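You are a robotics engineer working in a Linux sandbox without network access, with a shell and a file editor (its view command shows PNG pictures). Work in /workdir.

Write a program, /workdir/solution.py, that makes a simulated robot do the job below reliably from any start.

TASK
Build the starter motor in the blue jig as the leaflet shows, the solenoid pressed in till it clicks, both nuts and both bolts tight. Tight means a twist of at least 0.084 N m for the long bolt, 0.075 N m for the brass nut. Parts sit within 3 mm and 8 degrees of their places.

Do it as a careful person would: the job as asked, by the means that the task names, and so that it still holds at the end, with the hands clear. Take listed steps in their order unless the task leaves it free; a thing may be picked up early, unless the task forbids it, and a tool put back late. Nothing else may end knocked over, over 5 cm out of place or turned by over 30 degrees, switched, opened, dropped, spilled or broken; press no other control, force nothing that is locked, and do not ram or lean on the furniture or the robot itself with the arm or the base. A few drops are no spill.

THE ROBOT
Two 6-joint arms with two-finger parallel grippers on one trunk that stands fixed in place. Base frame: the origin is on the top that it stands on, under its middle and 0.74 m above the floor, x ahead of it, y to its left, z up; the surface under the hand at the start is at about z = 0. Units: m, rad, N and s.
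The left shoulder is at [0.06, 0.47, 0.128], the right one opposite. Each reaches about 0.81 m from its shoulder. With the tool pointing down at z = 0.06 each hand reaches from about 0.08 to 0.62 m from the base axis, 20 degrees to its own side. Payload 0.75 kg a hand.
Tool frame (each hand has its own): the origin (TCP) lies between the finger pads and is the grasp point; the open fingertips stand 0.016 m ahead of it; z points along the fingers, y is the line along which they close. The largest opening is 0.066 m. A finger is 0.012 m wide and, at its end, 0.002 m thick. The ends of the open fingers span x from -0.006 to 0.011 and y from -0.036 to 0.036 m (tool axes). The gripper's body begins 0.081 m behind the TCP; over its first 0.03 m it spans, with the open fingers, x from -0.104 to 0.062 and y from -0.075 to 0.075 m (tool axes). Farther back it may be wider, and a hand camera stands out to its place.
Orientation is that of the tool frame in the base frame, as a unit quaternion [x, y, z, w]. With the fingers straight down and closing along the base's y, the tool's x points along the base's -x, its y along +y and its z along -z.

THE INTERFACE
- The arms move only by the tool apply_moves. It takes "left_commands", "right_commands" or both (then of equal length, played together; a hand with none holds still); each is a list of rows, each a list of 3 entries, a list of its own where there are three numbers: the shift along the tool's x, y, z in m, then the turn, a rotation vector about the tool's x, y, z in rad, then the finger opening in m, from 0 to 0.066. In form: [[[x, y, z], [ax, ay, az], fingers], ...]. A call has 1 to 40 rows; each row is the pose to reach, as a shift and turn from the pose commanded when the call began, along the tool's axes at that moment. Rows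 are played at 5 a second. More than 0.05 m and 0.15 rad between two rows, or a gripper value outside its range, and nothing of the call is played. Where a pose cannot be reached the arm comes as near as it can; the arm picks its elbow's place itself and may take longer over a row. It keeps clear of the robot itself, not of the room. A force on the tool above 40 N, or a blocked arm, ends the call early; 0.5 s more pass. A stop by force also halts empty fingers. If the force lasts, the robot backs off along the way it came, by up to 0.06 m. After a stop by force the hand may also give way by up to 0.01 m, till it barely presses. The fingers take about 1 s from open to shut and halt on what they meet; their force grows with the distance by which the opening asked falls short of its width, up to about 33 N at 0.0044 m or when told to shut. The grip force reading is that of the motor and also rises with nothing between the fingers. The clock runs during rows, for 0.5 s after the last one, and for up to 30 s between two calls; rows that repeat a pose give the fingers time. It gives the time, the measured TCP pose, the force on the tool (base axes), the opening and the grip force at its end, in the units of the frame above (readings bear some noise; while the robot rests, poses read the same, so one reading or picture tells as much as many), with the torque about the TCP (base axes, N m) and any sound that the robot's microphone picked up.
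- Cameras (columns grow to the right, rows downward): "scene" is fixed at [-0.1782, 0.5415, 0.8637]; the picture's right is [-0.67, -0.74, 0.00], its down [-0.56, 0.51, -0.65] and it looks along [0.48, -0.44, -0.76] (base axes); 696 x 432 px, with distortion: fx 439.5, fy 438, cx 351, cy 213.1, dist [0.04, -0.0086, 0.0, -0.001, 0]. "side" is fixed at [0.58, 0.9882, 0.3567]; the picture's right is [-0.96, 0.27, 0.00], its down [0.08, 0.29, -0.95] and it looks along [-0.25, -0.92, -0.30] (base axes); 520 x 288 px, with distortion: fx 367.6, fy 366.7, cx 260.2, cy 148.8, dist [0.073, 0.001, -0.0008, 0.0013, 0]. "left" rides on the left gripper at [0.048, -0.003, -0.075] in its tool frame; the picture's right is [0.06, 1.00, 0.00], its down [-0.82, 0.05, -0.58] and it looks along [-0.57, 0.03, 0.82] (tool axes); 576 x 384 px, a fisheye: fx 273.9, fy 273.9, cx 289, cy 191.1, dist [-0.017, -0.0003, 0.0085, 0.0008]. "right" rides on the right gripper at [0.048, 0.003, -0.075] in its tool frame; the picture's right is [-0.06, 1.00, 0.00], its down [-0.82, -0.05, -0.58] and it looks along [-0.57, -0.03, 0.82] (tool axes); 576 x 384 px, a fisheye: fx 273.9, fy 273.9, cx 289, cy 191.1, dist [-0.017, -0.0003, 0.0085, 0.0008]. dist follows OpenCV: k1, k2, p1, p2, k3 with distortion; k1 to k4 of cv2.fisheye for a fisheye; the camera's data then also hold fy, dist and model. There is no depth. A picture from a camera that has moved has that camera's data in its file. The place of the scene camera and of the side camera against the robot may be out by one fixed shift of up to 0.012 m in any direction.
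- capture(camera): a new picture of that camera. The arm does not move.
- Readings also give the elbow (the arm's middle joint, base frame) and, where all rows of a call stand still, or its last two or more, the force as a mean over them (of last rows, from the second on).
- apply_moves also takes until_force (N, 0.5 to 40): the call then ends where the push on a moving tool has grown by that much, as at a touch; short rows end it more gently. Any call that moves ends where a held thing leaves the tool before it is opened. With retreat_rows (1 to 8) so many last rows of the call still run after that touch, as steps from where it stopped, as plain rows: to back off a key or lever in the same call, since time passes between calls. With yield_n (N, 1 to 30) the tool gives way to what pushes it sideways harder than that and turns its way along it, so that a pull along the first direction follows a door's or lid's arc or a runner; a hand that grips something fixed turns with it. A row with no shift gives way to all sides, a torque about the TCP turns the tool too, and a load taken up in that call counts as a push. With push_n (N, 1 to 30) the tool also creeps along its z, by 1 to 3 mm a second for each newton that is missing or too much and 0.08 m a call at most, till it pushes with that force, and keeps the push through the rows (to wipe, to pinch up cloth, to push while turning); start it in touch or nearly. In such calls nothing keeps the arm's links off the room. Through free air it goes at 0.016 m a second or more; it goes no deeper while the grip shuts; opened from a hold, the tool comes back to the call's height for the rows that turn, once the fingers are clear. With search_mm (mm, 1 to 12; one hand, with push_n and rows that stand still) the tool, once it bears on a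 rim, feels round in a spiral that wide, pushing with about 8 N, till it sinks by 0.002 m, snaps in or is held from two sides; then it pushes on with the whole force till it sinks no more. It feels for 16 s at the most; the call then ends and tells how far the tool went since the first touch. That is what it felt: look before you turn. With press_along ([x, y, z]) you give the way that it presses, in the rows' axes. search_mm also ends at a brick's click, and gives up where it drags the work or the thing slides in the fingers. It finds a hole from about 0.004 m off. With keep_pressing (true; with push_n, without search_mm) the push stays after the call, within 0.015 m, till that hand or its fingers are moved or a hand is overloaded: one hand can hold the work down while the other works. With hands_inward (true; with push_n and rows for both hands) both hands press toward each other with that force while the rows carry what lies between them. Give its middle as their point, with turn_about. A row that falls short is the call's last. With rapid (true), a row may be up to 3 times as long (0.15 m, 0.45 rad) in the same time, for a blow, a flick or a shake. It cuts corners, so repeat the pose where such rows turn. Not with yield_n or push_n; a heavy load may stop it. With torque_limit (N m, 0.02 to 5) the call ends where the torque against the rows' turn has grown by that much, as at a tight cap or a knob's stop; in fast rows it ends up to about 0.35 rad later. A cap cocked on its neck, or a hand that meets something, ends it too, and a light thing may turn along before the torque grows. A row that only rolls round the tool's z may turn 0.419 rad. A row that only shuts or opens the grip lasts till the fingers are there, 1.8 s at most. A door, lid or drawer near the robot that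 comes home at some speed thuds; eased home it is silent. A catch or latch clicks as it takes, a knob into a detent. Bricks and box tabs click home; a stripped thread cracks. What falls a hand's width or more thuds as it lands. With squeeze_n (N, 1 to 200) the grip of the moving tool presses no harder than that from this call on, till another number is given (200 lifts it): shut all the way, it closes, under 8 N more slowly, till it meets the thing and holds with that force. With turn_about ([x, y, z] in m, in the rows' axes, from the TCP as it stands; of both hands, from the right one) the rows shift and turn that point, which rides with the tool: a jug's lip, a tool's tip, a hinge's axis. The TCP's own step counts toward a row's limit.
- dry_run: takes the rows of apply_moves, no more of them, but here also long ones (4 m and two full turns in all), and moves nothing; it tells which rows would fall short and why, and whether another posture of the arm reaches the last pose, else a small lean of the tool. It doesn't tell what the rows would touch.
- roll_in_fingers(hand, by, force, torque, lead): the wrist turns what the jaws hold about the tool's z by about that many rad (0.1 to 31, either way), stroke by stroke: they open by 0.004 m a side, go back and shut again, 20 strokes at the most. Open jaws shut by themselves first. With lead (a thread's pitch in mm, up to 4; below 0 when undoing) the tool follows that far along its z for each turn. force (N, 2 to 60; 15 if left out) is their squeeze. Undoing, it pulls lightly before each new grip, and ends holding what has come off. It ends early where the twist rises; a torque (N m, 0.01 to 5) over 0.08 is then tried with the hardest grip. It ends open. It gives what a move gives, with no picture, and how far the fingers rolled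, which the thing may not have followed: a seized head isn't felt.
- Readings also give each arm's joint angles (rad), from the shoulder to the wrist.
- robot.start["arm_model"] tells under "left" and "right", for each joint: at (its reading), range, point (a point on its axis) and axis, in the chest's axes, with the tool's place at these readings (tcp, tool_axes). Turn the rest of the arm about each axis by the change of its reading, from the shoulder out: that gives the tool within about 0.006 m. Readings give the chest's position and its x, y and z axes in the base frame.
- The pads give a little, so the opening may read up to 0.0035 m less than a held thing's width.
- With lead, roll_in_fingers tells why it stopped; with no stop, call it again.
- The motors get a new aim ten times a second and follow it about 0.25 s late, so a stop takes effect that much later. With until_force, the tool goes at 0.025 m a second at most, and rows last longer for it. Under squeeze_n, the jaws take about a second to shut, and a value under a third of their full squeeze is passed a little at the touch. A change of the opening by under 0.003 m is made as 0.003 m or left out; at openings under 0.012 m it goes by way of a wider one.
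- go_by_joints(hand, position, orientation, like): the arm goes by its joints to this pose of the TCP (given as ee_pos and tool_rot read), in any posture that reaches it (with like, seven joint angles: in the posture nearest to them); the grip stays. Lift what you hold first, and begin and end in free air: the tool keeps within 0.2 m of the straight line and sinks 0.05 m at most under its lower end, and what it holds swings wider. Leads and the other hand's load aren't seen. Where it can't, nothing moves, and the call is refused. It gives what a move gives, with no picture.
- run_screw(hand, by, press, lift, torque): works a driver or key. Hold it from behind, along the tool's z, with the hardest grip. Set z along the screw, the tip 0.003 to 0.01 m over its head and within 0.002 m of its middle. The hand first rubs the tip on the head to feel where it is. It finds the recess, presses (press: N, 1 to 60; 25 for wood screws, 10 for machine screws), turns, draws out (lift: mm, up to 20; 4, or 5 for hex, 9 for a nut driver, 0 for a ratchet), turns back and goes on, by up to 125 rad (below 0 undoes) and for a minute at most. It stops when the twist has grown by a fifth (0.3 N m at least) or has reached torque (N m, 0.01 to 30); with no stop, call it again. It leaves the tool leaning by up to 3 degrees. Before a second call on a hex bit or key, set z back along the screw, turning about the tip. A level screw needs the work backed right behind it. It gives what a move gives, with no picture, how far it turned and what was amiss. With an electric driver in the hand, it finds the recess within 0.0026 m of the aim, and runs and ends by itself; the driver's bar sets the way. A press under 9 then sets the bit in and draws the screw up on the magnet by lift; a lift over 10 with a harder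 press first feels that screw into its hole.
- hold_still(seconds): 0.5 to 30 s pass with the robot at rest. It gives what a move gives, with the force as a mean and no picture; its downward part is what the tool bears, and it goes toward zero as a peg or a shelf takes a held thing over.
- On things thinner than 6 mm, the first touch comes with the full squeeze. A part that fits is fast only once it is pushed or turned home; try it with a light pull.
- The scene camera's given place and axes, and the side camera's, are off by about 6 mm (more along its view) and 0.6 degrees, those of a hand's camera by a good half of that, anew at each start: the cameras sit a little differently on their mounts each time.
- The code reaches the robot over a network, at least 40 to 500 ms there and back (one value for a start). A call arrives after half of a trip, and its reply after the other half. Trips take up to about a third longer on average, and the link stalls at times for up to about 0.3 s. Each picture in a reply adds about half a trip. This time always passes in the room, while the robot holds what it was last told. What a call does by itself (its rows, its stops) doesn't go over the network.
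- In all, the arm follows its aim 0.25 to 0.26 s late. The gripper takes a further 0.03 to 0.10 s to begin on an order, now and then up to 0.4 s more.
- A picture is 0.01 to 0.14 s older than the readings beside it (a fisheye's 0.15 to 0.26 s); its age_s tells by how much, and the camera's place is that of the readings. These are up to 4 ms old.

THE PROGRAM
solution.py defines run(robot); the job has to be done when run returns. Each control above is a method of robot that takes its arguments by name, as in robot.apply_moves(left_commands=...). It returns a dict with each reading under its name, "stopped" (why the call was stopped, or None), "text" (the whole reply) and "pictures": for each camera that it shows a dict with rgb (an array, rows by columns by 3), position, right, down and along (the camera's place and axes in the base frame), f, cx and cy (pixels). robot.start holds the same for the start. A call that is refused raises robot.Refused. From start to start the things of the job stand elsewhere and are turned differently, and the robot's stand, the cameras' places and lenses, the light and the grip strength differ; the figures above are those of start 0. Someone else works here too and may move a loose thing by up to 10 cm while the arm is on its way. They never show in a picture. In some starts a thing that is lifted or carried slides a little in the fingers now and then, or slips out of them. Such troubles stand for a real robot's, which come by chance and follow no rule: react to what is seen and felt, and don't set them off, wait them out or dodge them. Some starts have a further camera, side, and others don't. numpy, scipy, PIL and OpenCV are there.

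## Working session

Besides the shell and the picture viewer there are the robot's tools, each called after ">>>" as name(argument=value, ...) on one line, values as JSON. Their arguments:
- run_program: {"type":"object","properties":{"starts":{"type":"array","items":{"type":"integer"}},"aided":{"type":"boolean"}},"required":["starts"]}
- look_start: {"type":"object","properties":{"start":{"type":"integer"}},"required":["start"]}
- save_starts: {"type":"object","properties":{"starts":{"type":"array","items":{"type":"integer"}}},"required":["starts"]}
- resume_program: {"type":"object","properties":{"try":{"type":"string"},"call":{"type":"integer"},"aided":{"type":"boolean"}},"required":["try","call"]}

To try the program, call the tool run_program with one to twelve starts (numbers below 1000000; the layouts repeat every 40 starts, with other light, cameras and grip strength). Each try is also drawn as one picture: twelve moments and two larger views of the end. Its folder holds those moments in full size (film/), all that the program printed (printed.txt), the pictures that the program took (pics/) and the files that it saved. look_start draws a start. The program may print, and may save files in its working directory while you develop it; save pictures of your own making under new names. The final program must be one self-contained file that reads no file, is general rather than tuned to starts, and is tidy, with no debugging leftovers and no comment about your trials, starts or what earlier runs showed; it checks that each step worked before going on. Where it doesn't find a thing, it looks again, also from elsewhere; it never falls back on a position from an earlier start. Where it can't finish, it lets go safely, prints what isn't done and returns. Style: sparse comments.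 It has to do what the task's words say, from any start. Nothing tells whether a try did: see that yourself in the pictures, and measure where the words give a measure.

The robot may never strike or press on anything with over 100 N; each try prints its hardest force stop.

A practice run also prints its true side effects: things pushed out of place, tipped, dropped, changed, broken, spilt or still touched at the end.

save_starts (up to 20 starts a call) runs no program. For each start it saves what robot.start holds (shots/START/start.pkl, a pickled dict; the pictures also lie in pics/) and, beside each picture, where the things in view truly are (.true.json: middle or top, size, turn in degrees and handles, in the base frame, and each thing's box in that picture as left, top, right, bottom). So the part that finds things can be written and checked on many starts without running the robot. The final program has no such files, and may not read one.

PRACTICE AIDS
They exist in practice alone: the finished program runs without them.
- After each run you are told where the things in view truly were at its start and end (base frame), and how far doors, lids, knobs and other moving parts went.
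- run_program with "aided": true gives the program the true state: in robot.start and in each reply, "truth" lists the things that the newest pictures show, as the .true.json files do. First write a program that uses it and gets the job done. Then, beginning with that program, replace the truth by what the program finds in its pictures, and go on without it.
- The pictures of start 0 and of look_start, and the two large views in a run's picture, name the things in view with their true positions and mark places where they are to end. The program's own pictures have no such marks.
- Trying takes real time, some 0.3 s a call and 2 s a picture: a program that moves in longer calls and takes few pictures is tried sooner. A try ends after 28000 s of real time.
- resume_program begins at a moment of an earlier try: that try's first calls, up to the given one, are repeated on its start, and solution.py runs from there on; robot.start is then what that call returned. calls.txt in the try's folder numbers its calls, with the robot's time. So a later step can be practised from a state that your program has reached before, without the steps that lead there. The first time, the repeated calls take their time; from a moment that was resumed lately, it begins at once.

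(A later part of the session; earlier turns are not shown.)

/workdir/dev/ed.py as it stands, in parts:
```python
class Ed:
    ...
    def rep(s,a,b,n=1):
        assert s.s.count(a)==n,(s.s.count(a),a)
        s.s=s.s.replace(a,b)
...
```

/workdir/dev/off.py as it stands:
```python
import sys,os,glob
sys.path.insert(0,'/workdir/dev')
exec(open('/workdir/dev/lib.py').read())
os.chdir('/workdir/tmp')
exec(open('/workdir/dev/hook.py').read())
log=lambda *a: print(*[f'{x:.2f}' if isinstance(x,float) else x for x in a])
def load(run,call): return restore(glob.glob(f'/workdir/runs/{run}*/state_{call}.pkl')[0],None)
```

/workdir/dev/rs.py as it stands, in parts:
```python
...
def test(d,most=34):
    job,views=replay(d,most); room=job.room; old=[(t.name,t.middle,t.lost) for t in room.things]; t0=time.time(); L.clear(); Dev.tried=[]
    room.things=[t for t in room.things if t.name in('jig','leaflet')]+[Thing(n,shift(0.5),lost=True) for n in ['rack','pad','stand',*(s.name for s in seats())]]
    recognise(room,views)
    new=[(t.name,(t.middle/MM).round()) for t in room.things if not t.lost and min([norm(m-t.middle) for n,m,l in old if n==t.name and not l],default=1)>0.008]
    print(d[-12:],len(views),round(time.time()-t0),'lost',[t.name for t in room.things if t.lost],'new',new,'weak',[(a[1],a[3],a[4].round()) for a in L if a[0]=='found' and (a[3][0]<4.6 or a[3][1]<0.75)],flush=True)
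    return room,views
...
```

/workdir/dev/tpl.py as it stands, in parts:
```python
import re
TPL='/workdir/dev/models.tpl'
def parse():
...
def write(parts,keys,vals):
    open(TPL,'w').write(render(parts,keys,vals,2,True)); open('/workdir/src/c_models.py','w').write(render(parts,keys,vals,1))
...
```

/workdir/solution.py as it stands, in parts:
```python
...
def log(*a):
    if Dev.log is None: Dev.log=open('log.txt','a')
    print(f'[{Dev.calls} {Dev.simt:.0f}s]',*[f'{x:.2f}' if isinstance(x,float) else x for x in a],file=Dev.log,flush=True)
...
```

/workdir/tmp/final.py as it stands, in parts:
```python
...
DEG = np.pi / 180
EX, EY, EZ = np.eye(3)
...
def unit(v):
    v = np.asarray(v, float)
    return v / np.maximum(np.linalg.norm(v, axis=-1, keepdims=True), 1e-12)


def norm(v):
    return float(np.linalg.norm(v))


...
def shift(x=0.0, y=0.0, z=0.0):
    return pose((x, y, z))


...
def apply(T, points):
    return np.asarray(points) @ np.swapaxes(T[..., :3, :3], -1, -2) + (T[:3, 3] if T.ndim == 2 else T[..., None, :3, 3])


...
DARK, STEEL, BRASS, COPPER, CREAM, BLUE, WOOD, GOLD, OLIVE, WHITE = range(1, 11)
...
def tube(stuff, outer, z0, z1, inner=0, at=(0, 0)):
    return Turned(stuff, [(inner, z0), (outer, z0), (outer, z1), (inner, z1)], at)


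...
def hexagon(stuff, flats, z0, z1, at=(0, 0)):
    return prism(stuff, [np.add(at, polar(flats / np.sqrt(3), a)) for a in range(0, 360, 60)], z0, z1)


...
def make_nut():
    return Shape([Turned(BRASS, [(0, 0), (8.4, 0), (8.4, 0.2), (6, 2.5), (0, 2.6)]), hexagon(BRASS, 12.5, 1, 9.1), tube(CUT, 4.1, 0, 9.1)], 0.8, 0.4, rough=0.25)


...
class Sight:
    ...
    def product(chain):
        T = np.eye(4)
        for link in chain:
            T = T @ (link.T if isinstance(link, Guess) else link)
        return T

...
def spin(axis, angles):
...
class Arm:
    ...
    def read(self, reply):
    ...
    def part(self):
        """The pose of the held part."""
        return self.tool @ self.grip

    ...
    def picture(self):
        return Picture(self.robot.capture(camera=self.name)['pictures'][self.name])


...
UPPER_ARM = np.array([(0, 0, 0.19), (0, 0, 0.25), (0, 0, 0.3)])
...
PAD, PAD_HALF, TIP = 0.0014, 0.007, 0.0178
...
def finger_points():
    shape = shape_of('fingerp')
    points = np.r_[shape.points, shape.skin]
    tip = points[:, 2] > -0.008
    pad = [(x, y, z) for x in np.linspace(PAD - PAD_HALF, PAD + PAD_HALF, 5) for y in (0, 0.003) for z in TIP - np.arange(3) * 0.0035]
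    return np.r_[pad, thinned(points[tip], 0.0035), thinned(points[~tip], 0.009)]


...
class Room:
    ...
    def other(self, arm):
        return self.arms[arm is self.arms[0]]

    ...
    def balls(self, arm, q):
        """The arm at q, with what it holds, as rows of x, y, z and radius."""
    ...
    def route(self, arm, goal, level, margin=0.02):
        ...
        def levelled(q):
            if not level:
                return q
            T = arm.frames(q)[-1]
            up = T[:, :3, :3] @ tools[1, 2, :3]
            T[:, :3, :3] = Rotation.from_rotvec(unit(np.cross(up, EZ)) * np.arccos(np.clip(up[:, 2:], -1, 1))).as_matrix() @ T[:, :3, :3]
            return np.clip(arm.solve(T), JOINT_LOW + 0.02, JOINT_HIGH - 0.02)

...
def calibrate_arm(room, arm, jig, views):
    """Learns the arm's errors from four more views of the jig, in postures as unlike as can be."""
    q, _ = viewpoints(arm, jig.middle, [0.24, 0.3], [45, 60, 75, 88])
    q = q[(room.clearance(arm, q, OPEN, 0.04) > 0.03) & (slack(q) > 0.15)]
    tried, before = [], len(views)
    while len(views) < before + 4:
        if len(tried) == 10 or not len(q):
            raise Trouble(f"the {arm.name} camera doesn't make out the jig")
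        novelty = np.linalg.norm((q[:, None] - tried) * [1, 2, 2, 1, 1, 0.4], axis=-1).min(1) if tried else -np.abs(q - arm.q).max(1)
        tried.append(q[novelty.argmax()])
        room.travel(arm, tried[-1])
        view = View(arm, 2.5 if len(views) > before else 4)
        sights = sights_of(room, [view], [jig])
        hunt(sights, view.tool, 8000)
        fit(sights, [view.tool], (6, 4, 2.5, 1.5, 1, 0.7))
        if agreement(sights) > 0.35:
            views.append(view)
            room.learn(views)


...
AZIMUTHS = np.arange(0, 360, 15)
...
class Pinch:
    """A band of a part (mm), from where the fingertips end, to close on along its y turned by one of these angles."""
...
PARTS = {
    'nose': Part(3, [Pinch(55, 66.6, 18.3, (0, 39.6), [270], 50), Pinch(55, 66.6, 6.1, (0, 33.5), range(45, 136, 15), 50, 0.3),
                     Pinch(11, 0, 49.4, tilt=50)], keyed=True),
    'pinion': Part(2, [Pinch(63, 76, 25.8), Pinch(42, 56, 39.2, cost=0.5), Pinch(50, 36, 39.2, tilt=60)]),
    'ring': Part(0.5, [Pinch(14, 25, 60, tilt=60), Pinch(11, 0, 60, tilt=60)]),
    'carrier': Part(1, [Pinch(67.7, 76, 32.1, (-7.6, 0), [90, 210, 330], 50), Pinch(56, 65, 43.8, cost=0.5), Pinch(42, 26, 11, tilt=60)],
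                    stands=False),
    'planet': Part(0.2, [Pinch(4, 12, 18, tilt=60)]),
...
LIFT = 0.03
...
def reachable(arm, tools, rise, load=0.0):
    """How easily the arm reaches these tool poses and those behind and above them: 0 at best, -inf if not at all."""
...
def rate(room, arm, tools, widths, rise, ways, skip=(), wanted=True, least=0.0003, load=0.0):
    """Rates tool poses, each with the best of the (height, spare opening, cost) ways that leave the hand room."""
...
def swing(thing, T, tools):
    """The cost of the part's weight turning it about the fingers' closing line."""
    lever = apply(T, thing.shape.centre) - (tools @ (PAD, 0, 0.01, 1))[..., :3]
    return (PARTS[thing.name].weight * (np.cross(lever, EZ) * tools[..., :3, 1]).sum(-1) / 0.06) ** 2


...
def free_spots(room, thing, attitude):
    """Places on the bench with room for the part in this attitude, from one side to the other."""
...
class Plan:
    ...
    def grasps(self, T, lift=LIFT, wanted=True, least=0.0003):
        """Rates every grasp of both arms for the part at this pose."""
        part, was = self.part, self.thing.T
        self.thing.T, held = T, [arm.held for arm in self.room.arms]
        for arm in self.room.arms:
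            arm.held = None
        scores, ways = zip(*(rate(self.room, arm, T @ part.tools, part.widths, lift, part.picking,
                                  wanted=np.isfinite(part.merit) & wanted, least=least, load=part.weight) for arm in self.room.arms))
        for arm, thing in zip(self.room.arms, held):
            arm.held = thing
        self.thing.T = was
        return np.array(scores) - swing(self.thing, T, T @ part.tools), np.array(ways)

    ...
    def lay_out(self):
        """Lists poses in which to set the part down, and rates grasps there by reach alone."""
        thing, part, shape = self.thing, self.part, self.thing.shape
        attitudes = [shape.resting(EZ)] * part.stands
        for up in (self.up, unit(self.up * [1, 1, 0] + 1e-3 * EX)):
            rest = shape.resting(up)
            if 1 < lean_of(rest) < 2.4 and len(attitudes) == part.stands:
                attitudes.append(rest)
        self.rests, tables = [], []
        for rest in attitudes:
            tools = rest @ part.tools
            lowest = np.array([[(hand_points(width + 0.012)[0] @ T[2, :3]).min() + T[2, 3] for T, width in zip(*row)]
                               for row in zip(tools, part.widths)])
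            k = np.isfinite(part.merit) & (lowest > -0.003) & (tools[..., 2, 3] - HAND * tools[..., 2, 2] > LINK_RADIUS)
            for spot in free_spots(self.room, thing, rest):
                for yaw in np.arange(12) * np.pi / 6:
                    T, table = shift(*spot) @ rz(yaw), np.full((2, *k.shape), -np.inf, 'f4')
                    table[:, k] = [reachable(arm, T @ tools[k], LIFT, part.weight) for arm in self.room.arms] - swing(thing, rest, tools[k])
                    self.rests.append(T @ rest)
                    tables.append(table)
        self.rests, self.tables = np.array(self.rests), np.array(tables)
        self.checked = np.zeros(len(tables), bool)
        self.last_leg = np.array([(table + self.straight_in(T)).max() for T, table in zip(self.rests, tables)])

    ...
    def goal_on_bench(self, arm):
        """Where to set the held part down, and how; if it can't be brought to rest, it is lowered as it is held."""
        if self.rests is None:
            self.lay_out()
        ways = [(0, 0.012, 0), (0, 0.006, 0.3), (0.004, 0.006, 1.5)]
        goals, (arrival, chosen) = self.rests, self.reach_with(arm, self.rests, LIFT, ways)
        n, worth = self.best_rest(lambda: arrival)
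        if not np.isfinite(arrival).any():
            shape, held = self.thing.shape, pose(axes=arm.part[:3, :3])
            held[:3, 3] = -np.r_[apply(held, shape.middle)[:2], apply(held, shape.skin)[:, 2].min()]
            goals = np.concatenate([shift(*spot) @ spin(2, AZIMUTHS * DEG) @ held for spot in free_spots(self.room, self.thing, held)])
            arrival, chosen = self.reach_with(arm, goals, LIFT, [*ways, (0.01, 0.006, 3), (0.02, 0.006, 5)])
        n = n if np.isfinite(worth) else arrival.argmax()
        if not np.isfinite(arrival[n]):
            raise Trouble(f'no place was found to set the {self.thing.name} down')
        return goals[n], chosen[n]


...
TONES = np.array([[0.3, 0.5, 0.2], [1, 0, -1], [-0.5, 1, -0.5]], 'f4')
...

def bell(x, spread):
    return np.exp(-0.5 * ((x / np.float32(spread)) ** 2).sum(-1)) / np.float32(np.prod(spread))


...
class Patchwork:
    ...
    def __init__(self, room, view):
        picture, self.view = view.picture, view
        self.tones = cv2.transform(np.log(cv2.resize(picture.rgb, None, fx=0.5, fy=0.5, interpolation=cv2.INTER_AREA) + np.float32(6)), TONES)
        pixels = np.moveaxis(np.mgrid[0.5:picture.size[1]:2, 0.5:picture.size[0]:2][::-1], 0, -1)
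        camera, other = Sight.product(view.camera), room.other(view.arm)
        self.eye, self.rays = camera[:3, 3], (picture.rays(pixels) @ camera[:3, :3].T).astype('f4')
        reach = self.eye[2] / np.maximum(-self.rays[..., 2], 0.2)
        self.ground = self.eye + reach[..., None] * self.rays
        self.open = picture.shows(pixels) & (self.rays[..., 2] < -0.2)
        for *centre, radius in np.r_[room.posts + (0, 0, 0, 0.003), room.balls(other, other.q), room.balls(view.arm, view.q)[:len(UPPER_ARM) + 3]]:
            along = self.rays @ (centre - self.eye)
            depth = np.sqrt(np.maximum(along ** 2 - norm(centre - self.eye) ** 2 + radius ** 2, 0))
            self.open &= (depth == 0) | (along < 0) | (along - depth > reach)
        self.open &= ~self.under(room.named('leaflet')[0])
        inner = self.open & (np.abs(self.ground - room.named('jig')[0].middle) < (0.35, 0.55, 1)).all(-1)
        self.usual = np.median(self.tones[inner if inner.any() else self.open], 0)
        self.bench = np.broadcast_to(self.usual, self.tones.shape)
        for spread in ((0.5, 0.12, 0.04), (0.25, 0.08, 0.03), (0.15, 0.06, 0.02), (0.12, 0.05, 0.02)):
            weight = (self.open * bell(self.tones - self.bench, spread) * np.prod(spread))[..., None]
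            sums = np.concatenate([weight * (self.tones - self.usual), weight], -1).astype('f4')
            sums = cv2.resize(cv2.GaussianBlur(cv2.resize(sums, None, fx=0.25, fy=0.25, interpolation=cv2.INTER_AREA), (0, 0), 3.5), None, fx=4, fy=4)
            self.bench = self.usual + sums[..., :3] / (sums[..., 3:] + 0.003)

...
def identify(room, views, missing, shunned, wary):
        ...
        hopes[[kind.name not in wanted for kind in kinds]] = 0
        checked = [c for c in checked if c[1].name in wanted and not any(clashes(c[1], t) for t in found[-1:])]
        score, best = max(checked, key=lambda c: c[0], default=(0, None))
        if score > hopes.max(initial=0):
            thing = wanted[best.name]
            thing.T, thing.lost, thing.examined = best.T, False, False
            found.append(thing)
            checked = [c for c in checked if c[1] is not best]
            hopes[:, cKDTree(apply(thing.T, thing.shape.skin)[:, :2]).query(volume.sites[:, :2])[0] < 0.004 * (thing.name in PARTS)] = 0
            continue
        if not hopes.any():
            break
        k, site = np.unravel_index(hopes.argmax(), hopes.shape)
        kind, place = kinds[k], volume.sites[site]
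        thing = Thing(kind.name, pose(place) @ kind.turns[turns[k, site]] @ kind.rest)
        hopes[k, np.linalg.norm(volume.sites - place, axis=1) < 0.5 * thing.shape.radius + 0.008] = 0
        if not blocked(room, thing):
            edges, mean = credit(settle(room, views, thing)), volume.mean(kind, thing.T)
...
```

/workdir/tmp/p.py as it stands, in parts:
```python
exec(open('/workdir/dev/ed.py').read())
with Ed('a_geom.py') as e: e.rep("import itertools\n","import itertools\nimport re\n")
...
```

```bash
cd /workdir; cat > tmp/e1.py <<'EOF'
exec(open('/workdir/dev/ed.py').read())
s=open('/workdir/dev/models.tpl').read()
a='''(0, 2.6)]), hexagon(BRASS, «12.52», 1, «u1=9.05»), tube('''
assert s.count(a)==1
open('/workdir/dev/models.tpl','w').write(s.replace(a,'''(0, 2.6)]),
                  hexagon(BRASS, «12.52», 1, «u1=9.05»), tube('''))
with Ed('f_room.py') as e:
    e.rep("""    pad = [(x, y, z) for x in np.linspace(PAD - PAD_HALF, PAD + PAD_HALF, 5) for y in (0, 0.003) for z in TIP - np.arange(3) * 0.0035]
""","""    pad = list(itertools.product(np.linspace(PAD - PAD_HALF, PAD + PAD_HALF, 5), (0, 0.003), TIP - np.arange(3) * 0.0035))
""")
    e.rep("""            T[:, :3, :3] = Rotation.from_rotvec(unit(np.cross(up, EZ)) * np.arccos(np.clip(up[:, 2:], -1, 1))).as_matrix() @ T[:, :3, :3]
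""","""            righting = Rotation.from_rotvec(unit(np.cross(up, EZ)) * np.arccos(np.clip(up[:, 2:], -1, 1)))
            T[:, :3, :3] = righting.as_matrix() @ T[:, :3, :3]
""")
with Ed('g_look.py') as e:
    e.rep("""        novelty = np.linalg.norm((q[:, None] - tried) * [1, 2, 2, 1, 1, 0.4], axis=-1).min(1) if tried else -np.abs(q - arm.q).max(1)
""","""        novelty = (np.linalg.norm((q[:, None] - tried) * [1, 2, 2, 1, 1, 0.4], axis=-1).min(1) if tried
                   else -np.abs(q - arm.q).max(1))
""")
with Ed('h_plan.py') as e:
    e.rep("""Pinch(56, 65, 43.8, cost=0.5), Pinch(42, 26, 11, tilt=60)],
                    stands=False),""","""Pinch(56, 65, 43.8, cost=0.5),
                        Pinch(42, 26, 11, tilt=60)], stands=False),""")
    e.rep("""        scores, ways = zip(*(rate(self.room, arm, T @ part.tools, part.widths, lift, part.picking,
                                  wanted=np.isfinite(part.merit) & wanted, least=least, load=part.weight) for arm in self.room.arms))
""","""        scores, ways = zip(*(rate(self.room, arm, T @ part.tools, part.widths, lift, part.picking, least=least,
                                  wanted=np.isfinite(part.merit) & wanted, load=part.weight) for arm in self.room.arms))
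""")
    e.rep("""                    table[:, k] = [reachable(arm, T @ tools[k], LIFT, part.weight) for arm in self.room.arms] - swing(thing, rest, tools[k])
""","""                    table[:, k] = [reachable(arm, T @ tools[k], LIFT, part.weight) for arm in self.room.arms]
                    table[:, k] -= swing(thing, rest, tools[k])
""")
    e.rep("""            goals = np.concatenate([shift(*spot) @ spin(2, AZIMUTHS * DEG) @ held for spot in free_spots(self.room, self.thing, held)])
""","""            spots = free_spots(self.room, self.thing, held)
            goals = np.concatenate([shift(*spot) @ spin(2, AZIMUTHS * DEG) @ held for spot in spots])
""")
with Ed('k_find.py') as e:
    e.rep("""        self.tones = cv2.transform(np.log(cv2.resize(picture.rgb, None, fx=0.5, fy=0.5, interpolation=cv2.INTER_AREA) + np.float32(6)), TONES)
""","""        self.tones = cv2.transform(np.log(shrunk(picture.rgb, 0.5) + np.float32(6)), TONES)
""")
    e.rep("""        for *centre, radius in np.r_[room.posts + (0, 0, 0, 0.003), room.balls(other, other.q), room.balls(view.arm, view.q)[:len(UPPER_ARM) + 3]]:
""","""        own = room.balls(view.arm, view.q)[:len(UPPER_ARM) + 3]
        for *centre, radius in np.r_[room.posts + (0, 0, 0, 0.003), room.balls(other, other.q), own]:
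""")
    e.rep("""cv2.GaussianBlur(cv2.resize(sums, None, fx=0.25, fy=0.25, interpolation=cv2.INTER_AREA), (0, 0), 3.5)""","""cv2.GaussianBlur(shrunk(sums, 0.25), (0, 0), 3.5)""")
    e.rep("""def bell(x, spread):""","""def shrunk(image, scale):
    return cv2.resize(image, None, fx=scale, fy=scale, interpolation=cv2.INTER_AREA)


def bell(x, spread):""")
    e.rep("""            hopes[:, cKDTree(apply(thing.T, thing.shape.skin)[:, :2]).query(volume.sites[:, :2])[0] < 0.004 * (thing.name in PARTS)] = 0
""","""            away = cKDTree(apply(thing.T, thing.shape.skin)[:, :2]).query(volume.sites[:, :2])[0]
            hopes[:, away < 0.004 * (thing.name in PARTS)] = 0
""")
EOF
python3 tmp/e1.py && python3 dev/tpl.py; python3 dev/final.py tmp/final.py; dev/go.sh - 0 'MAXTIME=3400; MAXTROUBLE=25' x8.py; timeout 300 python3 dev/rs.py 064_start199 2>&1 | tail -5; tail -30 solution.py
```

```text
212
unused method Job snug
undefined []
long lines []
2886 lines
survey,recognise,find_turn=quiet(survey),quiet(recognise),quiet(find_turn)
def work(job):
    if not job.room.things: survey(job.room,['rack','pad','stand',*(seat.name for seat in seats())])
    skipped=[]
    while len(job.todo)>STOP:
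        action,seat=job.todo[0]; checkpoint(job,f'{action} {seat.name} rss {resource.getrusage(0).ru_maxrss//1000}')
        try: getattr(job,action)(seat)
        except Halt: raise
        except Exception as t:
            print('FAILED',action,seat.name,'at',Dev.calls,t); log('FAILED',action,seat.name,t)
            if not isinstance(t,Trouble): traceback.print_exc(file=sys.stdout)
            if not SKIP or seat.name in ('nose','carrier','solenoid','cover') and action=='place' or Dev.simt>MAXTIME: raise Trouble('dev')
            arm=job.room.holder
            if arm: job.fitter.withdraw(arm); job.fitter.set_down(arm,Plan(job.room,arm.held,seat))
            job.todo=[job.todo[0]]+[x for x in job.todo[1:] if x[1] is not seat or action!='place']
        job.todo.pop(0); job.mend()
        log('TRUTH',[(t['name'],t['centre'],t['yaw'],t['tilt']) for t in Dev.truth if NAMES[t['name']] in (seat.name,seat.socket.name)])
    checkpoint(job,'end')
def run(robot):
    robot=Proxy(robot)
    try:
        job=restore(RESUME,robot) if RESUME else Job(robot)
        room=job.room; exec(PRE)
        try: work(job); print('built',round(Dev.simt))
        except (Trouble,Halt) as t: print('stopped',t,round(Dev.simt),len(job.todo))
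        if not STOP: job.clear_away()
    except Exception: traceback.print_exc(file=sys.stdout)

RESUME=None
MAXTIME=3400; MAXTROUBLE=25
```

```bash
cd /workdir; sed -n 1,200p dev/rs.py | tail -25; timeout 300 python3 dev/rs.py runs/064_start199 2>&1 | tail -5
```

```text
L=[]; log=lambda *a:L.append(a)
def pic(f):
    j=json.load(open(f)); j['rgb']=cv2.imread(f.replace('.json','.png'))[:,:,::-1].copy(); return Picture(j)
def replay(d,most=34):
    first=min(int(f.split('_')[-1][:-4]) for f in glob.glob(d+'/state_*.pkl')); job=restore(f'{d}/state_{first}.pkl',None); room=job.room
    n=sum('capture' in l and int(l.split()[0])<=first for l in open(d+'/calls.txt'))
    fs=sorted(glob.glob(d+'/pics/*.json'),key=lambda f:int(f.split('/')[-1].split('_')[0])); start=[f for f in fs if '/000_' in f]; fs=[f for f in fs if f not in start][:n]
    fs=fs[max(i for i,f in enumerate(fs) if 'scene' in f)+1:][:most]; views=[]
    for arm in room.arms: arm.forget(); arm.q=np.array([-0.2*arm.side,-0.45,1.9,0,1.3,0]); arm.gap=OPEN
    for f in fs:
        arm=room.arms['right' in f]; P=pic(f); s=[x for x in start if arm.name in x][0]
        M=np.eye(4); M[:3,3]=(0.048,-0.003*arm.side,-0.075); M[:3,:3]=Rotation.from_matrix(np.array([[0.06*arm.side,1,0],[-0.82,0.05*arm.side,-0.58],[-0.57,0.03*arm.side,0.82]]).T).as_matrix()
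        was=arm.q; arm.q=joints_for(inv(arm.shoulder)@P.given@inv(M)); arm.picture=lambda P=P:P
        views.append(View(arm)); arm.q=was; del arm.picture
    return job,views
def test(d,most=34):
    job,views=replay(d,most); room=job.room; old=[(t.name,t.middle,t.lost) for t in room.things]; t0=time.time(); L.clear(); Dev.tried=[]
    room.things=[t for t in room.things if t.name in('jig','leaflet')]+[Thing(n,shift(0.5),lost=True) for n in ['rack','pad','stand',*(s.name for s in seats())]]
    recognise(room,views)
    new=[(t.name,(t.middle/MM).round()) for t in room.things if not t.lost and min([norm(m-t.middle) for n,m,l in old if n==t.name and not l],default=1)>0.008]
    print(d[-12:],len(views),round(time.time()-t0),'lost',[t.name for t in room.things if t.lost],'new',new,'weak',[(a[1],a[3],a[4].round()) for a in L if a[0]=='found' and (a[3][0]<4.6 or a[3][1]<0.75)],flush=True)
    return room,views
if __name__=='__main__':
  for r in sys.argv[1:]:
    for d in sorted(glob.glob(f'/workdir/runs/{r}*')): test(d)
```

```bash
cd /workdir; timeout 300 python3 dev/rs.py 064_start199 2>&1 | tail -5; ls runs | tail -12; df -h /workdir | tail -1
```

```text
062_start194
063_start193
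064_start185
064_start194
064_start195
064_start196
064_start198
064_start199
064_start203
064_start215
064_start220
065_start220
/dev/vda        252G   13G   69G  16% /
```

```bash
cd /workdir; head -5 dev/rs.py; cat dev/off.py | head -20; timeout 300 python3 dev/rs.py 064_start199; echo rc $?
```

```text
exec(open('/workdir/dev/off.py').read())
Dev.pics=False
L=[]; log=lambda *a:L.append(a)
def pic(f):
    j=json.load(open(f)); j['rgb']=cv2.imread(f.replace('.json','.png'))[:,:,::-1].copy(); return Picture(j)
import sys,os,glob
sys.path.insert(0,'/workdir/dev')
exec(open('/workdir/dev/lib.py').read())
os.chdir('/workdir/tmp')
exec(open('/workdir/dev/hook.py').read())
log=lambda *a: print(*[f'{x:.2f}' if isinstance(x,float) else x for x in a])
def load(run,call): return restore(glob.glob(f'/workdir/runs/{run}*/state_{call}.pkl')[0],None)
rc 0
```

```bash
cd /workdir; cat dev/lib.py | head; timeout 300 python3 -c "
import sys; sys.argv=['x']
exec(open('/workdir/dev/rs.py').read()); test('/workdir/runs/064_start199')"
```

```text
import glob,pickle,json,time,sys,os
for _f in sorted(glob.glob('/workdir/src/[a-y]_*.py')): exec(compile(open(_f).read(),_f,'exec'))
np.set_printoptions(precision=2,suppress=True,linewidth=170)
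from util import save,tile,start,truth,loadpic
def crop(pic,M,shape,n=300,half=None,marks=(),gamma=0.75,centre=None):
    c=apply(M,shape.middle if centre is None else centre); half=half or shape.radius*1.0
    d=unit(c); up=M[:3,2]
    if abs(d@up)>0.97: up=np.array([0,1.,0])
    r=unit(np.cross(d,up)); dn=np.cross(d,r); f=half/norm(c)
    u,v=np.meshgrid(np.linspace(-f,f,n),np.linspace(-f,f,n))
064_start199 34 31 lost [] new [('nut', array([ 170., -386.,    5.]))] weak []
```

>>> run_program(starts=[1001,1002,1004,1007,1009,1011,1014,1023,1024], aided=true)

```text
start 1001: the program ran to its end; ended at 2424 s after 1491 calls; force stops 1, the hardest at 40 N; side effects: none; picture: runs/066_start1001/film.png
truly, at the start (base frame, m): nose casting middle [0.224, 0.198, 0.035], turned -16.0 degrees; pinion clutch middle [0.563, 0.348, 0.038], turned -175.0 degrees; ring gear middle [0.341, 0.41, 0.013], turned 167.0 degrees; planet carrier middle [0.503, 0.419, 0.038], turned -2.0 degrees; planet gear middle [0.264, 0.341, 0.006], turned 58.0 degrees; planet gear middle [0.225, 0.083, 0.006], turned -7.0 degrees; planet gear middle [0.41, 0.048, 0.006], turned 162.0 degrees; bearing plate middle [0.225, -0.02, 0.005], turned 12.0 degrees; armature middle [0.207, 0.392, 0.06], turned 21.0 degrees; magnet barrel middle [0.492, -0.426, 0.045], turned 29.0 degrees; solenoid plunger middle [0.159, -0.37, 0.022], turned 151.0 degrees; brush plate middle [0.26, -0.173, 0.015], turned -113.0 degrees; brush cover middle [0.343, -0.46, 0.02], turned 132.0 degrees; new solenoid middle [0.121, -0.167, 0.026], turned -112.0 degrees; long bolt middle [0.456, -0.217, 0.071], turned -91.0 degrees; long bolt middle [0.456, -0.261, 0.071], turned -91.0 degrees
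truly, at the end (base frame, m): nose casting middle [0.323, -0.045, 0.079], turned -90.0 degrees; pinion clutch middle [0.325, -0.029, 0.058], turned -169.0 degrees; ring gear middle [0.325, -0.029, 0.111], turned -163.0 degrees; planet carrier middle [0.325, -0.029, 0.08], turned 0.0 degrees; planet gear middle [0.312, -0.037, 0.113], turned 60.0 degrees; planet gear middle [0.338, -0.037, 0.113], turned -107.0 degrees; bearing plate middle [0.325, -0.03, 0.125], turned 33.0 degrees; armature middle [0.325, -0.03, 0.167], turned 24.0 degrees; magnet barrel middle [0.326, -0.029, 0.155], turned 41.0 degrees; brush plate middle [0.325, -0.05, 0.198], turned -90.0 degrees; brush cover middle [0.325, -0.029, 0.219], turned -90.0 degrees; new solenoid middle [0.325, -0.094, 0.153], turned -91.0 degrees; long bolt middle [0.367, -0.03, 0.167], turned -99.0 degrees; long bolt middle [0.283, -0.03, 0.167], turned 180.0 degrees; brass nut middle [0.341, -0.096, 0.19], turned 0.0 degrees; brass nut middle [0.309, -0.096, 0.188], turned 170.0 degrees
built 2413

start 1002: the program ran to its end; ended at 2461 s after 1442 calls; force stops 3, the hardest at 40 N; side effects: st rest was pushed out of place; picture: runs/066_start1002/film.png
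truly, at the start (base frame, m): nose casting middle [0.285, 0.271, 0.035], turned -91.0 degrees; pinion clutch middle [0.446, 0.079, 0.038], turned -14.0 degrees; ring gear middle [0.27, 0.513, 0.013], turned 81.0 degrees; planet carrier middle [0.462, 0.152, 0.038], turned 35.0 degrees; planet gear middle [0.124, 0.228, 0.006], turned 164.0 degrees; planet gear middle [0.106, 0.188, 0.006], turned 7.0 degrees; planet gear middle [0.22, 0.136, 0.006], turned 133.0 degrees; bearing plate middle [0.159, 0.001, 0.005], turned 165.0 degrees; armature middle [0.388, 0.303, 0.06], turned 32.0 degrees; magnet barrel middle [0.256, -0.425, 0.045], turned 76.0 degrees; solenoid plunger middle [0.117, -0.254, 0.022], turned 27.0 degrees; brush plate middle [0.187, -0.075, 0.009], turned 13.0 degrees; brush cover middle [0.248, -0.279, 0.02], turned -132.0 degrees; new solenoid middle [0.59, -0.235, 0.026], turned -16.0 degrees; long bolt middle [0.465, -0.04, 0.071], turned -98.0 degrees; long bolt middle [0.46, -0.083, 0.071], turned -98.0 degrees
truly, at the end (base frame, m): nose casting middle [0.347, -0.033, 0.045], turned -173.0 degrees; pinion clutch middle [0.365, -0.074, 0.034], turned -4.0 degrees; ring gear middle [0.365, -0.127, 0.037], turned -6.0 degrees; planet carrier middle [0.365, -0.1, 0.037], turned 0.0 degrees; planet gear middle [0.352, -0.134, 0.032], turned 178.0 degrees; planet gear middle [0.362, -0.161, 0.03], turned 53.0 degrees; planet gear middle [0.378, -0.134, 0.032], turned 145.0 degrees; bearing plate middle [0.093, 0.262, 0.005], turned -65.0 degrees; armature middle [0.129, 0.169, 0.022], turned -85.0 degrees; magnet barrel middle [0.064, 0.163, 0.033], turned -83.0 degrees; solenoid plunger middle [0.258, -0.074, 0.011], turned 44.0 degrees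; brush plate middle [0.187, -0.075, 0.009], turned 13.0 degrees; brush cover middle [0.248, -0.279, 0.02], turned -132.0 degrees; new solenoid middle [0.313, 0.346, 0.049], turned -100.0 degrees; long bolt middle [0.467, -0.045, 0.071], turned -100.0 degrees; long bolt middle [0.458, -0.088, 0.071], turned -101.0 degrees
FAILED place barrel at 726 the barrel couldn't be put in its place: the fingers missed the barrel
FAILED place solenoid at 1438 the solenoid couldn't be put in its place: it didn't stay there
stopped dev 2448 13

start 1004: the program ran to its end; ended at 3415 s after 1999 calls; force stops 1, the hardest at 43 N; side effects: none; picture: runs/066_start1004/film.png
truly, at the start (base frame, m): nose casting middle [0.315, 0.303, 0.035], turned -87.0 degrees; pinion clutch middle [0.465, 0.075, 0.038], turned -90.0 degrees; ring gear middle [0.462, 0.547, 0.013], turned 89.0 degrees; planet carrier middle [0.673, 0.354, 0.038], turned -105.0 degrees; planet gear middle [0.408, 0.415, 0.006], turned -162.0 degrees; planet gear middle [0.212, 0.226, 0.006], turned 40.0 degrees; planet gear middle [0.26, 0.186, 0.006], turned 24.0 degrees; bearing plate middle [0.331, 0.558, 0.005], turned 31.0 degrees; armature middle [0.299, 0.438, 0.06], turned -108.0 degrees; magnet barrel middle [0.132, -0.271, 0.045], turned 86.0 degrees; solenoid plunger middle [0.311, -0.229, 0.022], turned -59.0 degrees; brush plate middle [0.208, 0.124, 0.012], turned -29.0 degrees; brush cover middle [0.269, -0.363, 0.02], turned -56.0 degrees; new solenoid middle [0.515, -0.307, 0.026], turned -108.0 degrees; long bolt middle [0.488, -0.107, 0.071], turned -103.0 degrees; long bolt middle [0.479, -0.15, 0.071], turned -103.0 degrees
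truly, at the end (base frame, m): nose casting middle [0.225, -0.044, 0.05], turned 10.0 degrees; pinion clutch middle [0.208, -0.045, 0.05], turned 3.0 degrees; ring gear middle [0.208, -0.095, 0.036], turned 161.0 degrees; planet carrier middle [0.208, -0.068, 0.043], turned -51.0 degrees; planet gear middle [0.193, -0.104, 0.036], turned 22.0 degrees; planet gear middle [0.218, -0.105, 0.043], turned 152.0 degrees; planet gear middle [0.212, -0.099, 0.019], turned 157.0 degrees; bearing plate middle [0.208, -0.116, 0.031], turned 177.0 degrees; armature middle [0.201, -0.187, 0.024], turned -34.0 degrees; magnet barrel middle [0.205, -0.137, 0.034], turned -2.0 degrees; solenoid plunger middle [0.279, -0.074, 0.035], turned 1.0 degrees; brush plate middle [0.292, -0.002, 0.067], turned 19.0 degrees; brush cover middle [0.269, -0.363, 0.02], turned -56.0 degrees; new solenoid middle [0.283, -0.108, 0.029], turned 10.0 degrees; long bolt middle [0.488, -0.107, 0.071], turned -103.0 degrees; long bolt middle [0.479, -0.15, 0.071], turned -103.0 degrees
FAILED place brushes at 1634 the brushes couldn't be put in its place: it wasn't found
stopped  3407 10

start 1007: the program ran to its end; ended at 2849 s after 1526 calls; force stops 0; side effects: none; picture: runs/066_start1007/film.png
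truly, at the start (base frame, m): nose casting middle [0.192, 0.167, 0.035], turned -164.0 degrees; pinion clutch middle [0.384, 0.343, 0.038], turned -175.0 degrees; ring gear middle [0.102, 0.287, 0.013], turned -89.0 degrees; planet carrier middle [0.603, 0.22, 0.038], turned 145.0 degrees; planet gear middle [0.301, 0.246, 0.006], turned 41.0 degrees; planet gear middle [0.408, 0.135, 0.006], turned 26.0 degrees; planet gear middle [0.447, 0.076, 0.006], turned -112.0 degrees; bearing plate middle [0.159, -0.004, 0.005], turned 178.0 degrees; armature middle [0.37, 0.175, 0.022], turned -4.0 degrees; magnet barrel middle [0.488, -0.427, 0.045], turned -115.0 degrees; solenoid plunger middle [0.218, -0.453, 0.022], turned 121.0 degrees; brush plate middle [0.455, -0.04, 0.009], turned 111.0 degrees; brush cover middle [0.125, -0.27, 0.02], turned 177.0 degrees; new solenoid middle [0.281, -0.242, 0.026], turned 87.0 degrees; long bolt middle [0.489, -0.156, 0.071], turned -99.0 degrees; long bolt middle [0.483, -0.2, 0.071], turned -99.0 degrees
truly, at the end (base frame, m): nose casting middle [0.324, -0.044, 0.079], turned -89.0 degrees; pinion clutch middle [0.326, -0.03, 0.058], turned -178.0 degrees; ring gear middle [0.326, -0.03, 0.111], turned -151.0 degrees; planet carrier middle [0.326, -0.03, 0.08], turned 39.0 degrees; planet gear middle [0.316, -0.018, 0.113], turned 114.0 degrees; planet gear middle [0.341, -0.027, 0.113], turned 51.0 degrees; planet gear middle [0.321, -0.044, 0.113], turned -64.0 degrees; bearing plate middle [0.325, -0.03, 0.125], turned 177.0 degrees; armature middle [0.325, -0.03, 0.167], turned -55.0 degrees; magnet barrel middle [0.325, -0.03, 0.155], turned -71.0 degrees; solenoid plunger middle [0.326, -0.093, 0.106], turned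 70.0 degrees; brush plate middle [0.325, -0.051, 0.198], turned -89.0 degrees; brush cover middle [0.325, -0.03, 0.219], turned -89.0 degrees; new solenoid middle [0.326, -0.093, 0.153], turned -90.0 degrees; long bolt middle [0.367, -0.029, 0.167], turned -130.0 degrees; long bolt middle [0.283, -0.03, 0.167], turned -94.0 degrees
built 2836

start 1009: the program ran to its end; ended at 2333 s after 1424 calls; force stops 0; side effects: none; picture: runs/066_start1009/film.png
truly, at the start (base frame, m): nose casting middle [0.335, 0.115, 0.035], turned 75.0 degrees; pinion clutch middle [0.163, 0.128, 0.038], turned -72.0 degrees; ring gear middle [0.39, 0.433, 0.013], turned -36.0 degrees; planet carrier middle [0.576, 0.232, 0.038], turned 1.0 degrees; planet gear middle [0.5, 0.424, 0.006], turned -100.0 degrees; planet gear middle [0.199, 0.191, 0.006], turned 49.0 degrees; planet gear middle [0.198, 0.066, 0.006], turned -50.0 degrees; bearing plate middle [0.273, 0.442, 0.005], turned -146.0 degrees; armature middle [0.264, 0.281, 0.06], turned -14.0 degrees; magnet barrel middle [0.47, -0.501, 0.045], turned -128.0 degrees; solenoid plunger middle [0.243, -0.48, 0.022], turned -149.0 degrees; brush plate middle [0.188, -0.183, 0.009], turned -125.0 degrees; brush cover middle [0.036, -0.205, 0.02], turned -21.0 degrees; new solenoid middle [0.422, -0.373, 0.026], turned -64.0 degrees; long bolt middle [0.467, -0.166, 0.071], turned -85.0 degrees; long bolt middle [0.472, -0.209, 0.071], turned -85.0 degrees
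truly, at the end (base frame, m): nose casting middle [0.324, -0.044, 0.079], turned -90.0 degrees; pinion clutch middle [0.326, -0.029, 0.058], turned -79.0 degrees; ring gear middle [0.326, -0.03, 0.111], turned 3.0 degrees; planet carrier middle [0.326, -0.029, 0.08], turned 4.0 degrees; planet gear middle [0.325, -0.014, 0.113], turned -41.0 degrees; bearing plate middle [0.326, -0.03, 0.125], turned -148.0 degrees; armature middle [0.326, -0.03, 0.167], turned -23.0 degrees; magnet barrel middle [0.326, -0.029, 0.155], turned -121.0 degrees; solenoid plunger middle [0.326, -0.094, 0.106], turned -146.0 degrees; brush plate middle [0.325, -0.05, 0.198], turned -91.0 degrees; brush cover middle [0.326, -0.029, 0.219], turned -90.0 degrees; new solenoid middle [0.326, -0.094, 0.153], turned -89.0 degrees; long bolt middle [0.367, -0.029, 0.167], turned -121.0 degrees; long bolt middle [0.283, -0.03, 0.167], turned -99.0 degrees; brass nut middle [0.31, -0.096, 0.188], turned 70.0 degrees; brass nut middle [0.342, -0.095, 0.19], turned -130.0 degrees
built 2327

start 1011: the program ran to its end; ended at 2208 s after 1379 calls; force stops 0; side effects: none; picture: runs/066_start1011/film.png
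truly, at the start (base frame, m): nose casting middle [0.315, 0.097, 0.035], turned -81.0 degrees; pinion clutch middle [0.071, 0.139, 0.02], turned -138.0 degrees; ring gear middle [0.007, 0.256, 0.013], turned -164.0 degrees; planet carrier middle [0.552, 0.288, 0.038], turned -32.0 degrees; planet gear middle [0.188, -0.005, 0.006], turned 49.0 degrees; planet gear middle [0.488, 0.219, 0.006], turned -71.0 degrees; planet gear middle [0.131, -0.158, 0.006], turned -156.0 degrees; bearing plate middle [0.109, 0.057, 0.005], turned 90.0 degrees; armature middle [0.263, 0.357, 0.06], turned -173.0 degrees; magnet barrel middle [0.388, -0.629, 0.045], turned -75.0 degrees; solenoid plunger middle [0.573, -0.432, 0.022], turned -140.0 degrees; brush plate middle [0.1, -0.14, 0.009], turned -120.0 degrees; brush cover middle [0.257, -0.386, 0.02], turned 123.0 degrees; new solenoid middle [0.416, -0.05, 0.026], turned -18.0 degrees; long bolt middle [0.426, -0.153, 0.071], turned -121.0 degrees; long bolt middle [0.404, -0.191, 0.071], turned -121.0 degrees
truly, at the end (base frame, m): nose casting middle [0.273, -0.094, 0.079], turned -91.0 degrees; pinion clutch middle [0.276, -0.079, 0.058], turned -107.0 degrees; ring gear middle [0.275, -0.079, 0.111], turned -149.0 degrees; planet gear middle [0.274, -0.095, 0.113], turned -25.0 degrees; planet gear middle [0.29, -0.073, 0.113], turned 97.0 degrees; bearing plate middle [0.276, -0.079, 0.125], turned 88.0 degrees; armature middle [0.276, -0.08, 0.167], turned -177.0 degrees; magnet barrel middle [0.276, -0.08, 0.155], turned -62.0 degrees; solenoid plunger middle [0.275, -0.144, 0.106], turned -144.0 degrees; brush plate middle [0.275, -0.1, 0.198], turned -92.0 degrees; brush cover middle [0.275, -0.08, 0.219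], turned -91.0 degrees; new solenoid middle [0.275, -0.144, 0.153], turned -92.0 degrees; long bolt middle [0.233, -0.079, 0.167], turned 169.0 degrees; long bolt middle [0.317, -0.08, 0.167], turned -171.0 degrees; brass nut middle [0.258, -0.145, 0.188], turned 140.0 degrees; brass nut middle [0.29, -0.146, 0.19], turned -180.0 degrees
built 2201

start 1014: the program ran to its end; ended at 2498 s after 1469 calls; force stops 0; side effects: none; picture: runs/066_start1014/film.png
truly, at the start (base frame, m): nose casting middle [0.326, 0.191, 0.035], turned -81.0 degrees; pinion clutch middle [0.473, 0.038, 0.038], turned 57.0 degrees; ring gear middle [0.19, 0.091, 0.013], turned 86.0 degrees; planet carrier middle [0.41, -0.03, 0.038], turned 9.0 degrees; planet gear middle [0.395, 0.361, 0.006], turned -44.0 degrees; planet gear middle [0.38, 0.074, 0.006], turned 11.0 degrees; planet gear middle [0.24, -0.006, 0.006], turned 73.0 degrees; bearing plate middle [0.076, 0.268, 0.005], turned -108.0 degrees; armature middle [0.256, 0.419, 0.06], turned -121.0 degrees; magnet barrel middle [0.356, -0.497, 0.045], turned -178.0 degrees; solenoid plunger middle [0.422, -0.512, 0.022], turned 3.0 degrees; brush plate middle [0.561, -0.405, 0.009], turned 76.0 degrees; brush cover middle [0.186, -0.335, 0.02], turned -115.0 degrees; new solenoid middle [0.358, -0.388, 0.049], turned -80.0 degrees; long bolt middle [0.475, -0.14, 0.071], turned -112.0 degrees; long bolt middle [0.46, -0.181, 0.071], turned -112.0 degrees
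truly, at the end (base frame, m): nose casting middle [0.323, -0.044, 0.079], turned -90.0 degrees; pinion clutch middle [0.325, -0.029, 0.058], turned 65.0 degrees; ring gear middle [0.325, -0.03, 0.111], turned 80.0 degrees; planet carrier middle [0.324, -0.029, 0.08], turned 7.0 degrees; planet gear middle [0.338, -0.035, 0.113], turned 72.0 degrees; bearing plate middle [0.324, -0.03, 0.125], turned 149.0 degrees; armature middle [0.325, -0.03, 0.167], turned -123.0 degrees; magnet barrel middle [0.324, -0.03, 0.155], turned -175.0 degrees; solenoid plunger middle [0.325, -0.093, 0.106], turned 8.0 degrees; brush plate middle [0.325, -0.05, 0.198], turned -89.0 degrees; brush cover middle [0.325, -0.029, 0.219], turned -90.0 degrees; new solenoid middle [0.325, -0.093, 0.153], turned -90.0 degrees; long bolt middle [0.367, -0.03, 0.167], turned -140.0 degrees; long bolt middle [0.283, -0.029, 0.167], turned -105.0 degrees; brass nut middle [0.341, -0.095, 0.19], turned -124.0 degrees; brass nut middle [0.309, -0.096, 0.188], turned -92.0 degrees
built 2484

start 1023: the program ran to its end; ended at 2942 s after 2072 calls; force stops 2, the hardest at 46 N; side effects: st cap on the floor; st rest was pushed out of place; picture: runs/066_start1023/film.png
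truly, at the start (base frame, m): nose casting middle [0.356, 0.33, 0.035], turned -76.0 degrees; pinion clutch middle [0.204, 0.294, 0.038], turned 121.0 degrees; ring gear middle [0.235, 0.508, 0.013], turned 88.0 degrees; planet carrier middle [0.231, 0.422, 0.015], turned -10.0 degrees; planet gear middle [0.09, 0.119, 0.006], turned -78.0 degrees; planet gear middle [0.543, 0.483, 0.006], turned -164.0 degrees; planet gear middle [0.422, 0.536, 0.006], turned -70.0 degrees; bearing plate middle [0.194, 0.117, 0.005], turned -24.0 degrees; armature middle [0.493, 0.176, 0.06], turned -55.0 degrees; magnet barrel middle [0.476, -0.262, 0.045], turned -19.0 degrees; solenoid plunger middle [0.377, -0.389, 0.022], turned 91.0 degrees; brush plate middle [0.161, -0.297, 0.009], turned -125.0 degrees; brush cover middle [0.363, -0.278, 0.02], turned -163.0 degrees; new solenoid middle [0.176, -0.039, 0.026], turned -170.0 degrees; long bolt middle [0.485, -0.053, 0.071], turned -84.0 degrees; long bolt middle [0.491, -0.097, 0.071], turned -84.0 degrees
truly, at the end (base frame, m): nose casting middle [0.28, -0.039, 0.046], turned 178.0 degrees; pinion clutch middle [0.293, -0.037, 0.043], turned -10.0 degrees; ring gear middle [0.295, -0.098, 0.033], turned 9.0 degrees; planet carrier middle [0.293, -0.071, 0.037], turned -176.0 degrees; planet gear middle [0.289, -0.103, 0.017], turned -174.0 degrees; planet gear middle [0.308, -0.104, 0.034], turned -73.0 degrees; planet gear middle [0.283, -0.106, 0.042], turned 175.0 degrees; bearing plate middle [0.299, -0.119, 0.03], turned 150.0 degrees; armature middle [0.31, -0.172, 0.032], turned -169.0 degrees; magnet barrel middle [0.304, -0.139, 0.033], turned -167.0 degrees; solenoid plunger middle [0.224, -0.133,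 0.049], turned 18.0 degrees; brush plate middle [0.296, -0.21, 0.038], turned -157.0 degrees; brush cover middle [-0.009, -1.908, -0.705], turned 102.0 degrees; new solenoid middle [0.242, -0.185, 0.05], turned -160.0 degrees; long bolt middle [0.4, 0.152, 0.009], turned 168.0 degrees; long bolt middle [0.49, -0.096, 0.071], turned -83.0 degrees
FAILED place bolt at 1749 the bolt couldn't be put in its place: no grasp was found for the bolt
stopped the solenoid couldn't be put in its place: it wasn't found 2942 3

start 1024: the program ran to its end; ended at 2609 s after 1572 calls; force stops 0; side effects: none; picture: runs/066_start1024/film.png
truly, at the start (base frame, m): nose casting middle [0.36, 0.095, 0.035], turned -86.0 degrees; pinion clutch middle [0.463, -0.066, 0.019], turned 179.0 degrees; ring gear middle [0.209, 0.008, 0.013], turned 168.0 degrees; planet carrier middle [0.461, -0.17, 0.015], turned 16.0 degrees; planet gear middle [0.192, 0.231, 0.006], turned 144.0 degrees; planet gear middle [0.255, 0.408, 0.006], turned -6.0 degrees; planet gear middle [0.467, 0.342, 0.006], turned -93.0 degrees; bearing plate middle [0.255, 0.088, 0.005], turned -94.0 degrees; armature middle [0.212, 0.316, 0.06], turned 157.0 degrees; magnet barrel middle [0.224, -0.43, 0.045], turned 156.0 degrees; solenoid plunger middle [0.585, -0.428, 0.022], turned 86.0 degrees; brush plate middle [0.244, -0.224, 0.009], turned -12.0 degrees; brush cover middle [0.362, -0.406, 0.02], turned 98.0 degrees; new solenoid middle [0.236, -0.128, 0.026], turned 89.0 degrees; long bolt middle [0.478, -0.263, 0.071], turned -94.0 degrees; long bolt middle [0.476, -0.307, 0.071], turned -94.0 degrees
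truly, at the end (base frame, m): nose casting middle [0.324, -0.094, 0.079], turned -89.0 degrees; pinion clutch middle [0.326, -0.078, 0.058], turned 137.0 degrees; ring gear middle [0.326, -0.079, 0.111], turned 151.0 degrees; planet carrier middle [0.326, -0.079, 0.08], turned 68.0 degrees; planet gear middle [0.338, -0.069, 0.113], turned 113.0 degrees; planet gear middle [0.312, -0.073, 0.113], turned -8.0 degrees; bearing plate middle [0.326, -0.079, 0.125], turned -83.0 degrees; armature middle [0.326, -0.079, 0.167], turned -171.0 degrees; magnet barrel middle [0.326, -0.078, 0.155], turned 101.0 degrees; solenoid plunger middle [0.327, -0.143, 0.106], turned 91.0 degrees; brush plate middle [0.326, -0.099, 0.198], turned -89.0 degrees; brush cover middle [0.325, -0.079, 0.219], turned -89.0 degrees; new solenoid middle [0.326, -0.143, 0.153], turned -89.0 degrees; long bolt middle [0.367, -0.079, 0.167], turned -110.0 degrees; long bolt middle [0.283, -0.08, 0.167], turned -98.0 degrees; brass nut middle [0.342, -0.145, 0.19], turned 5.0 degrees
built 2603
```

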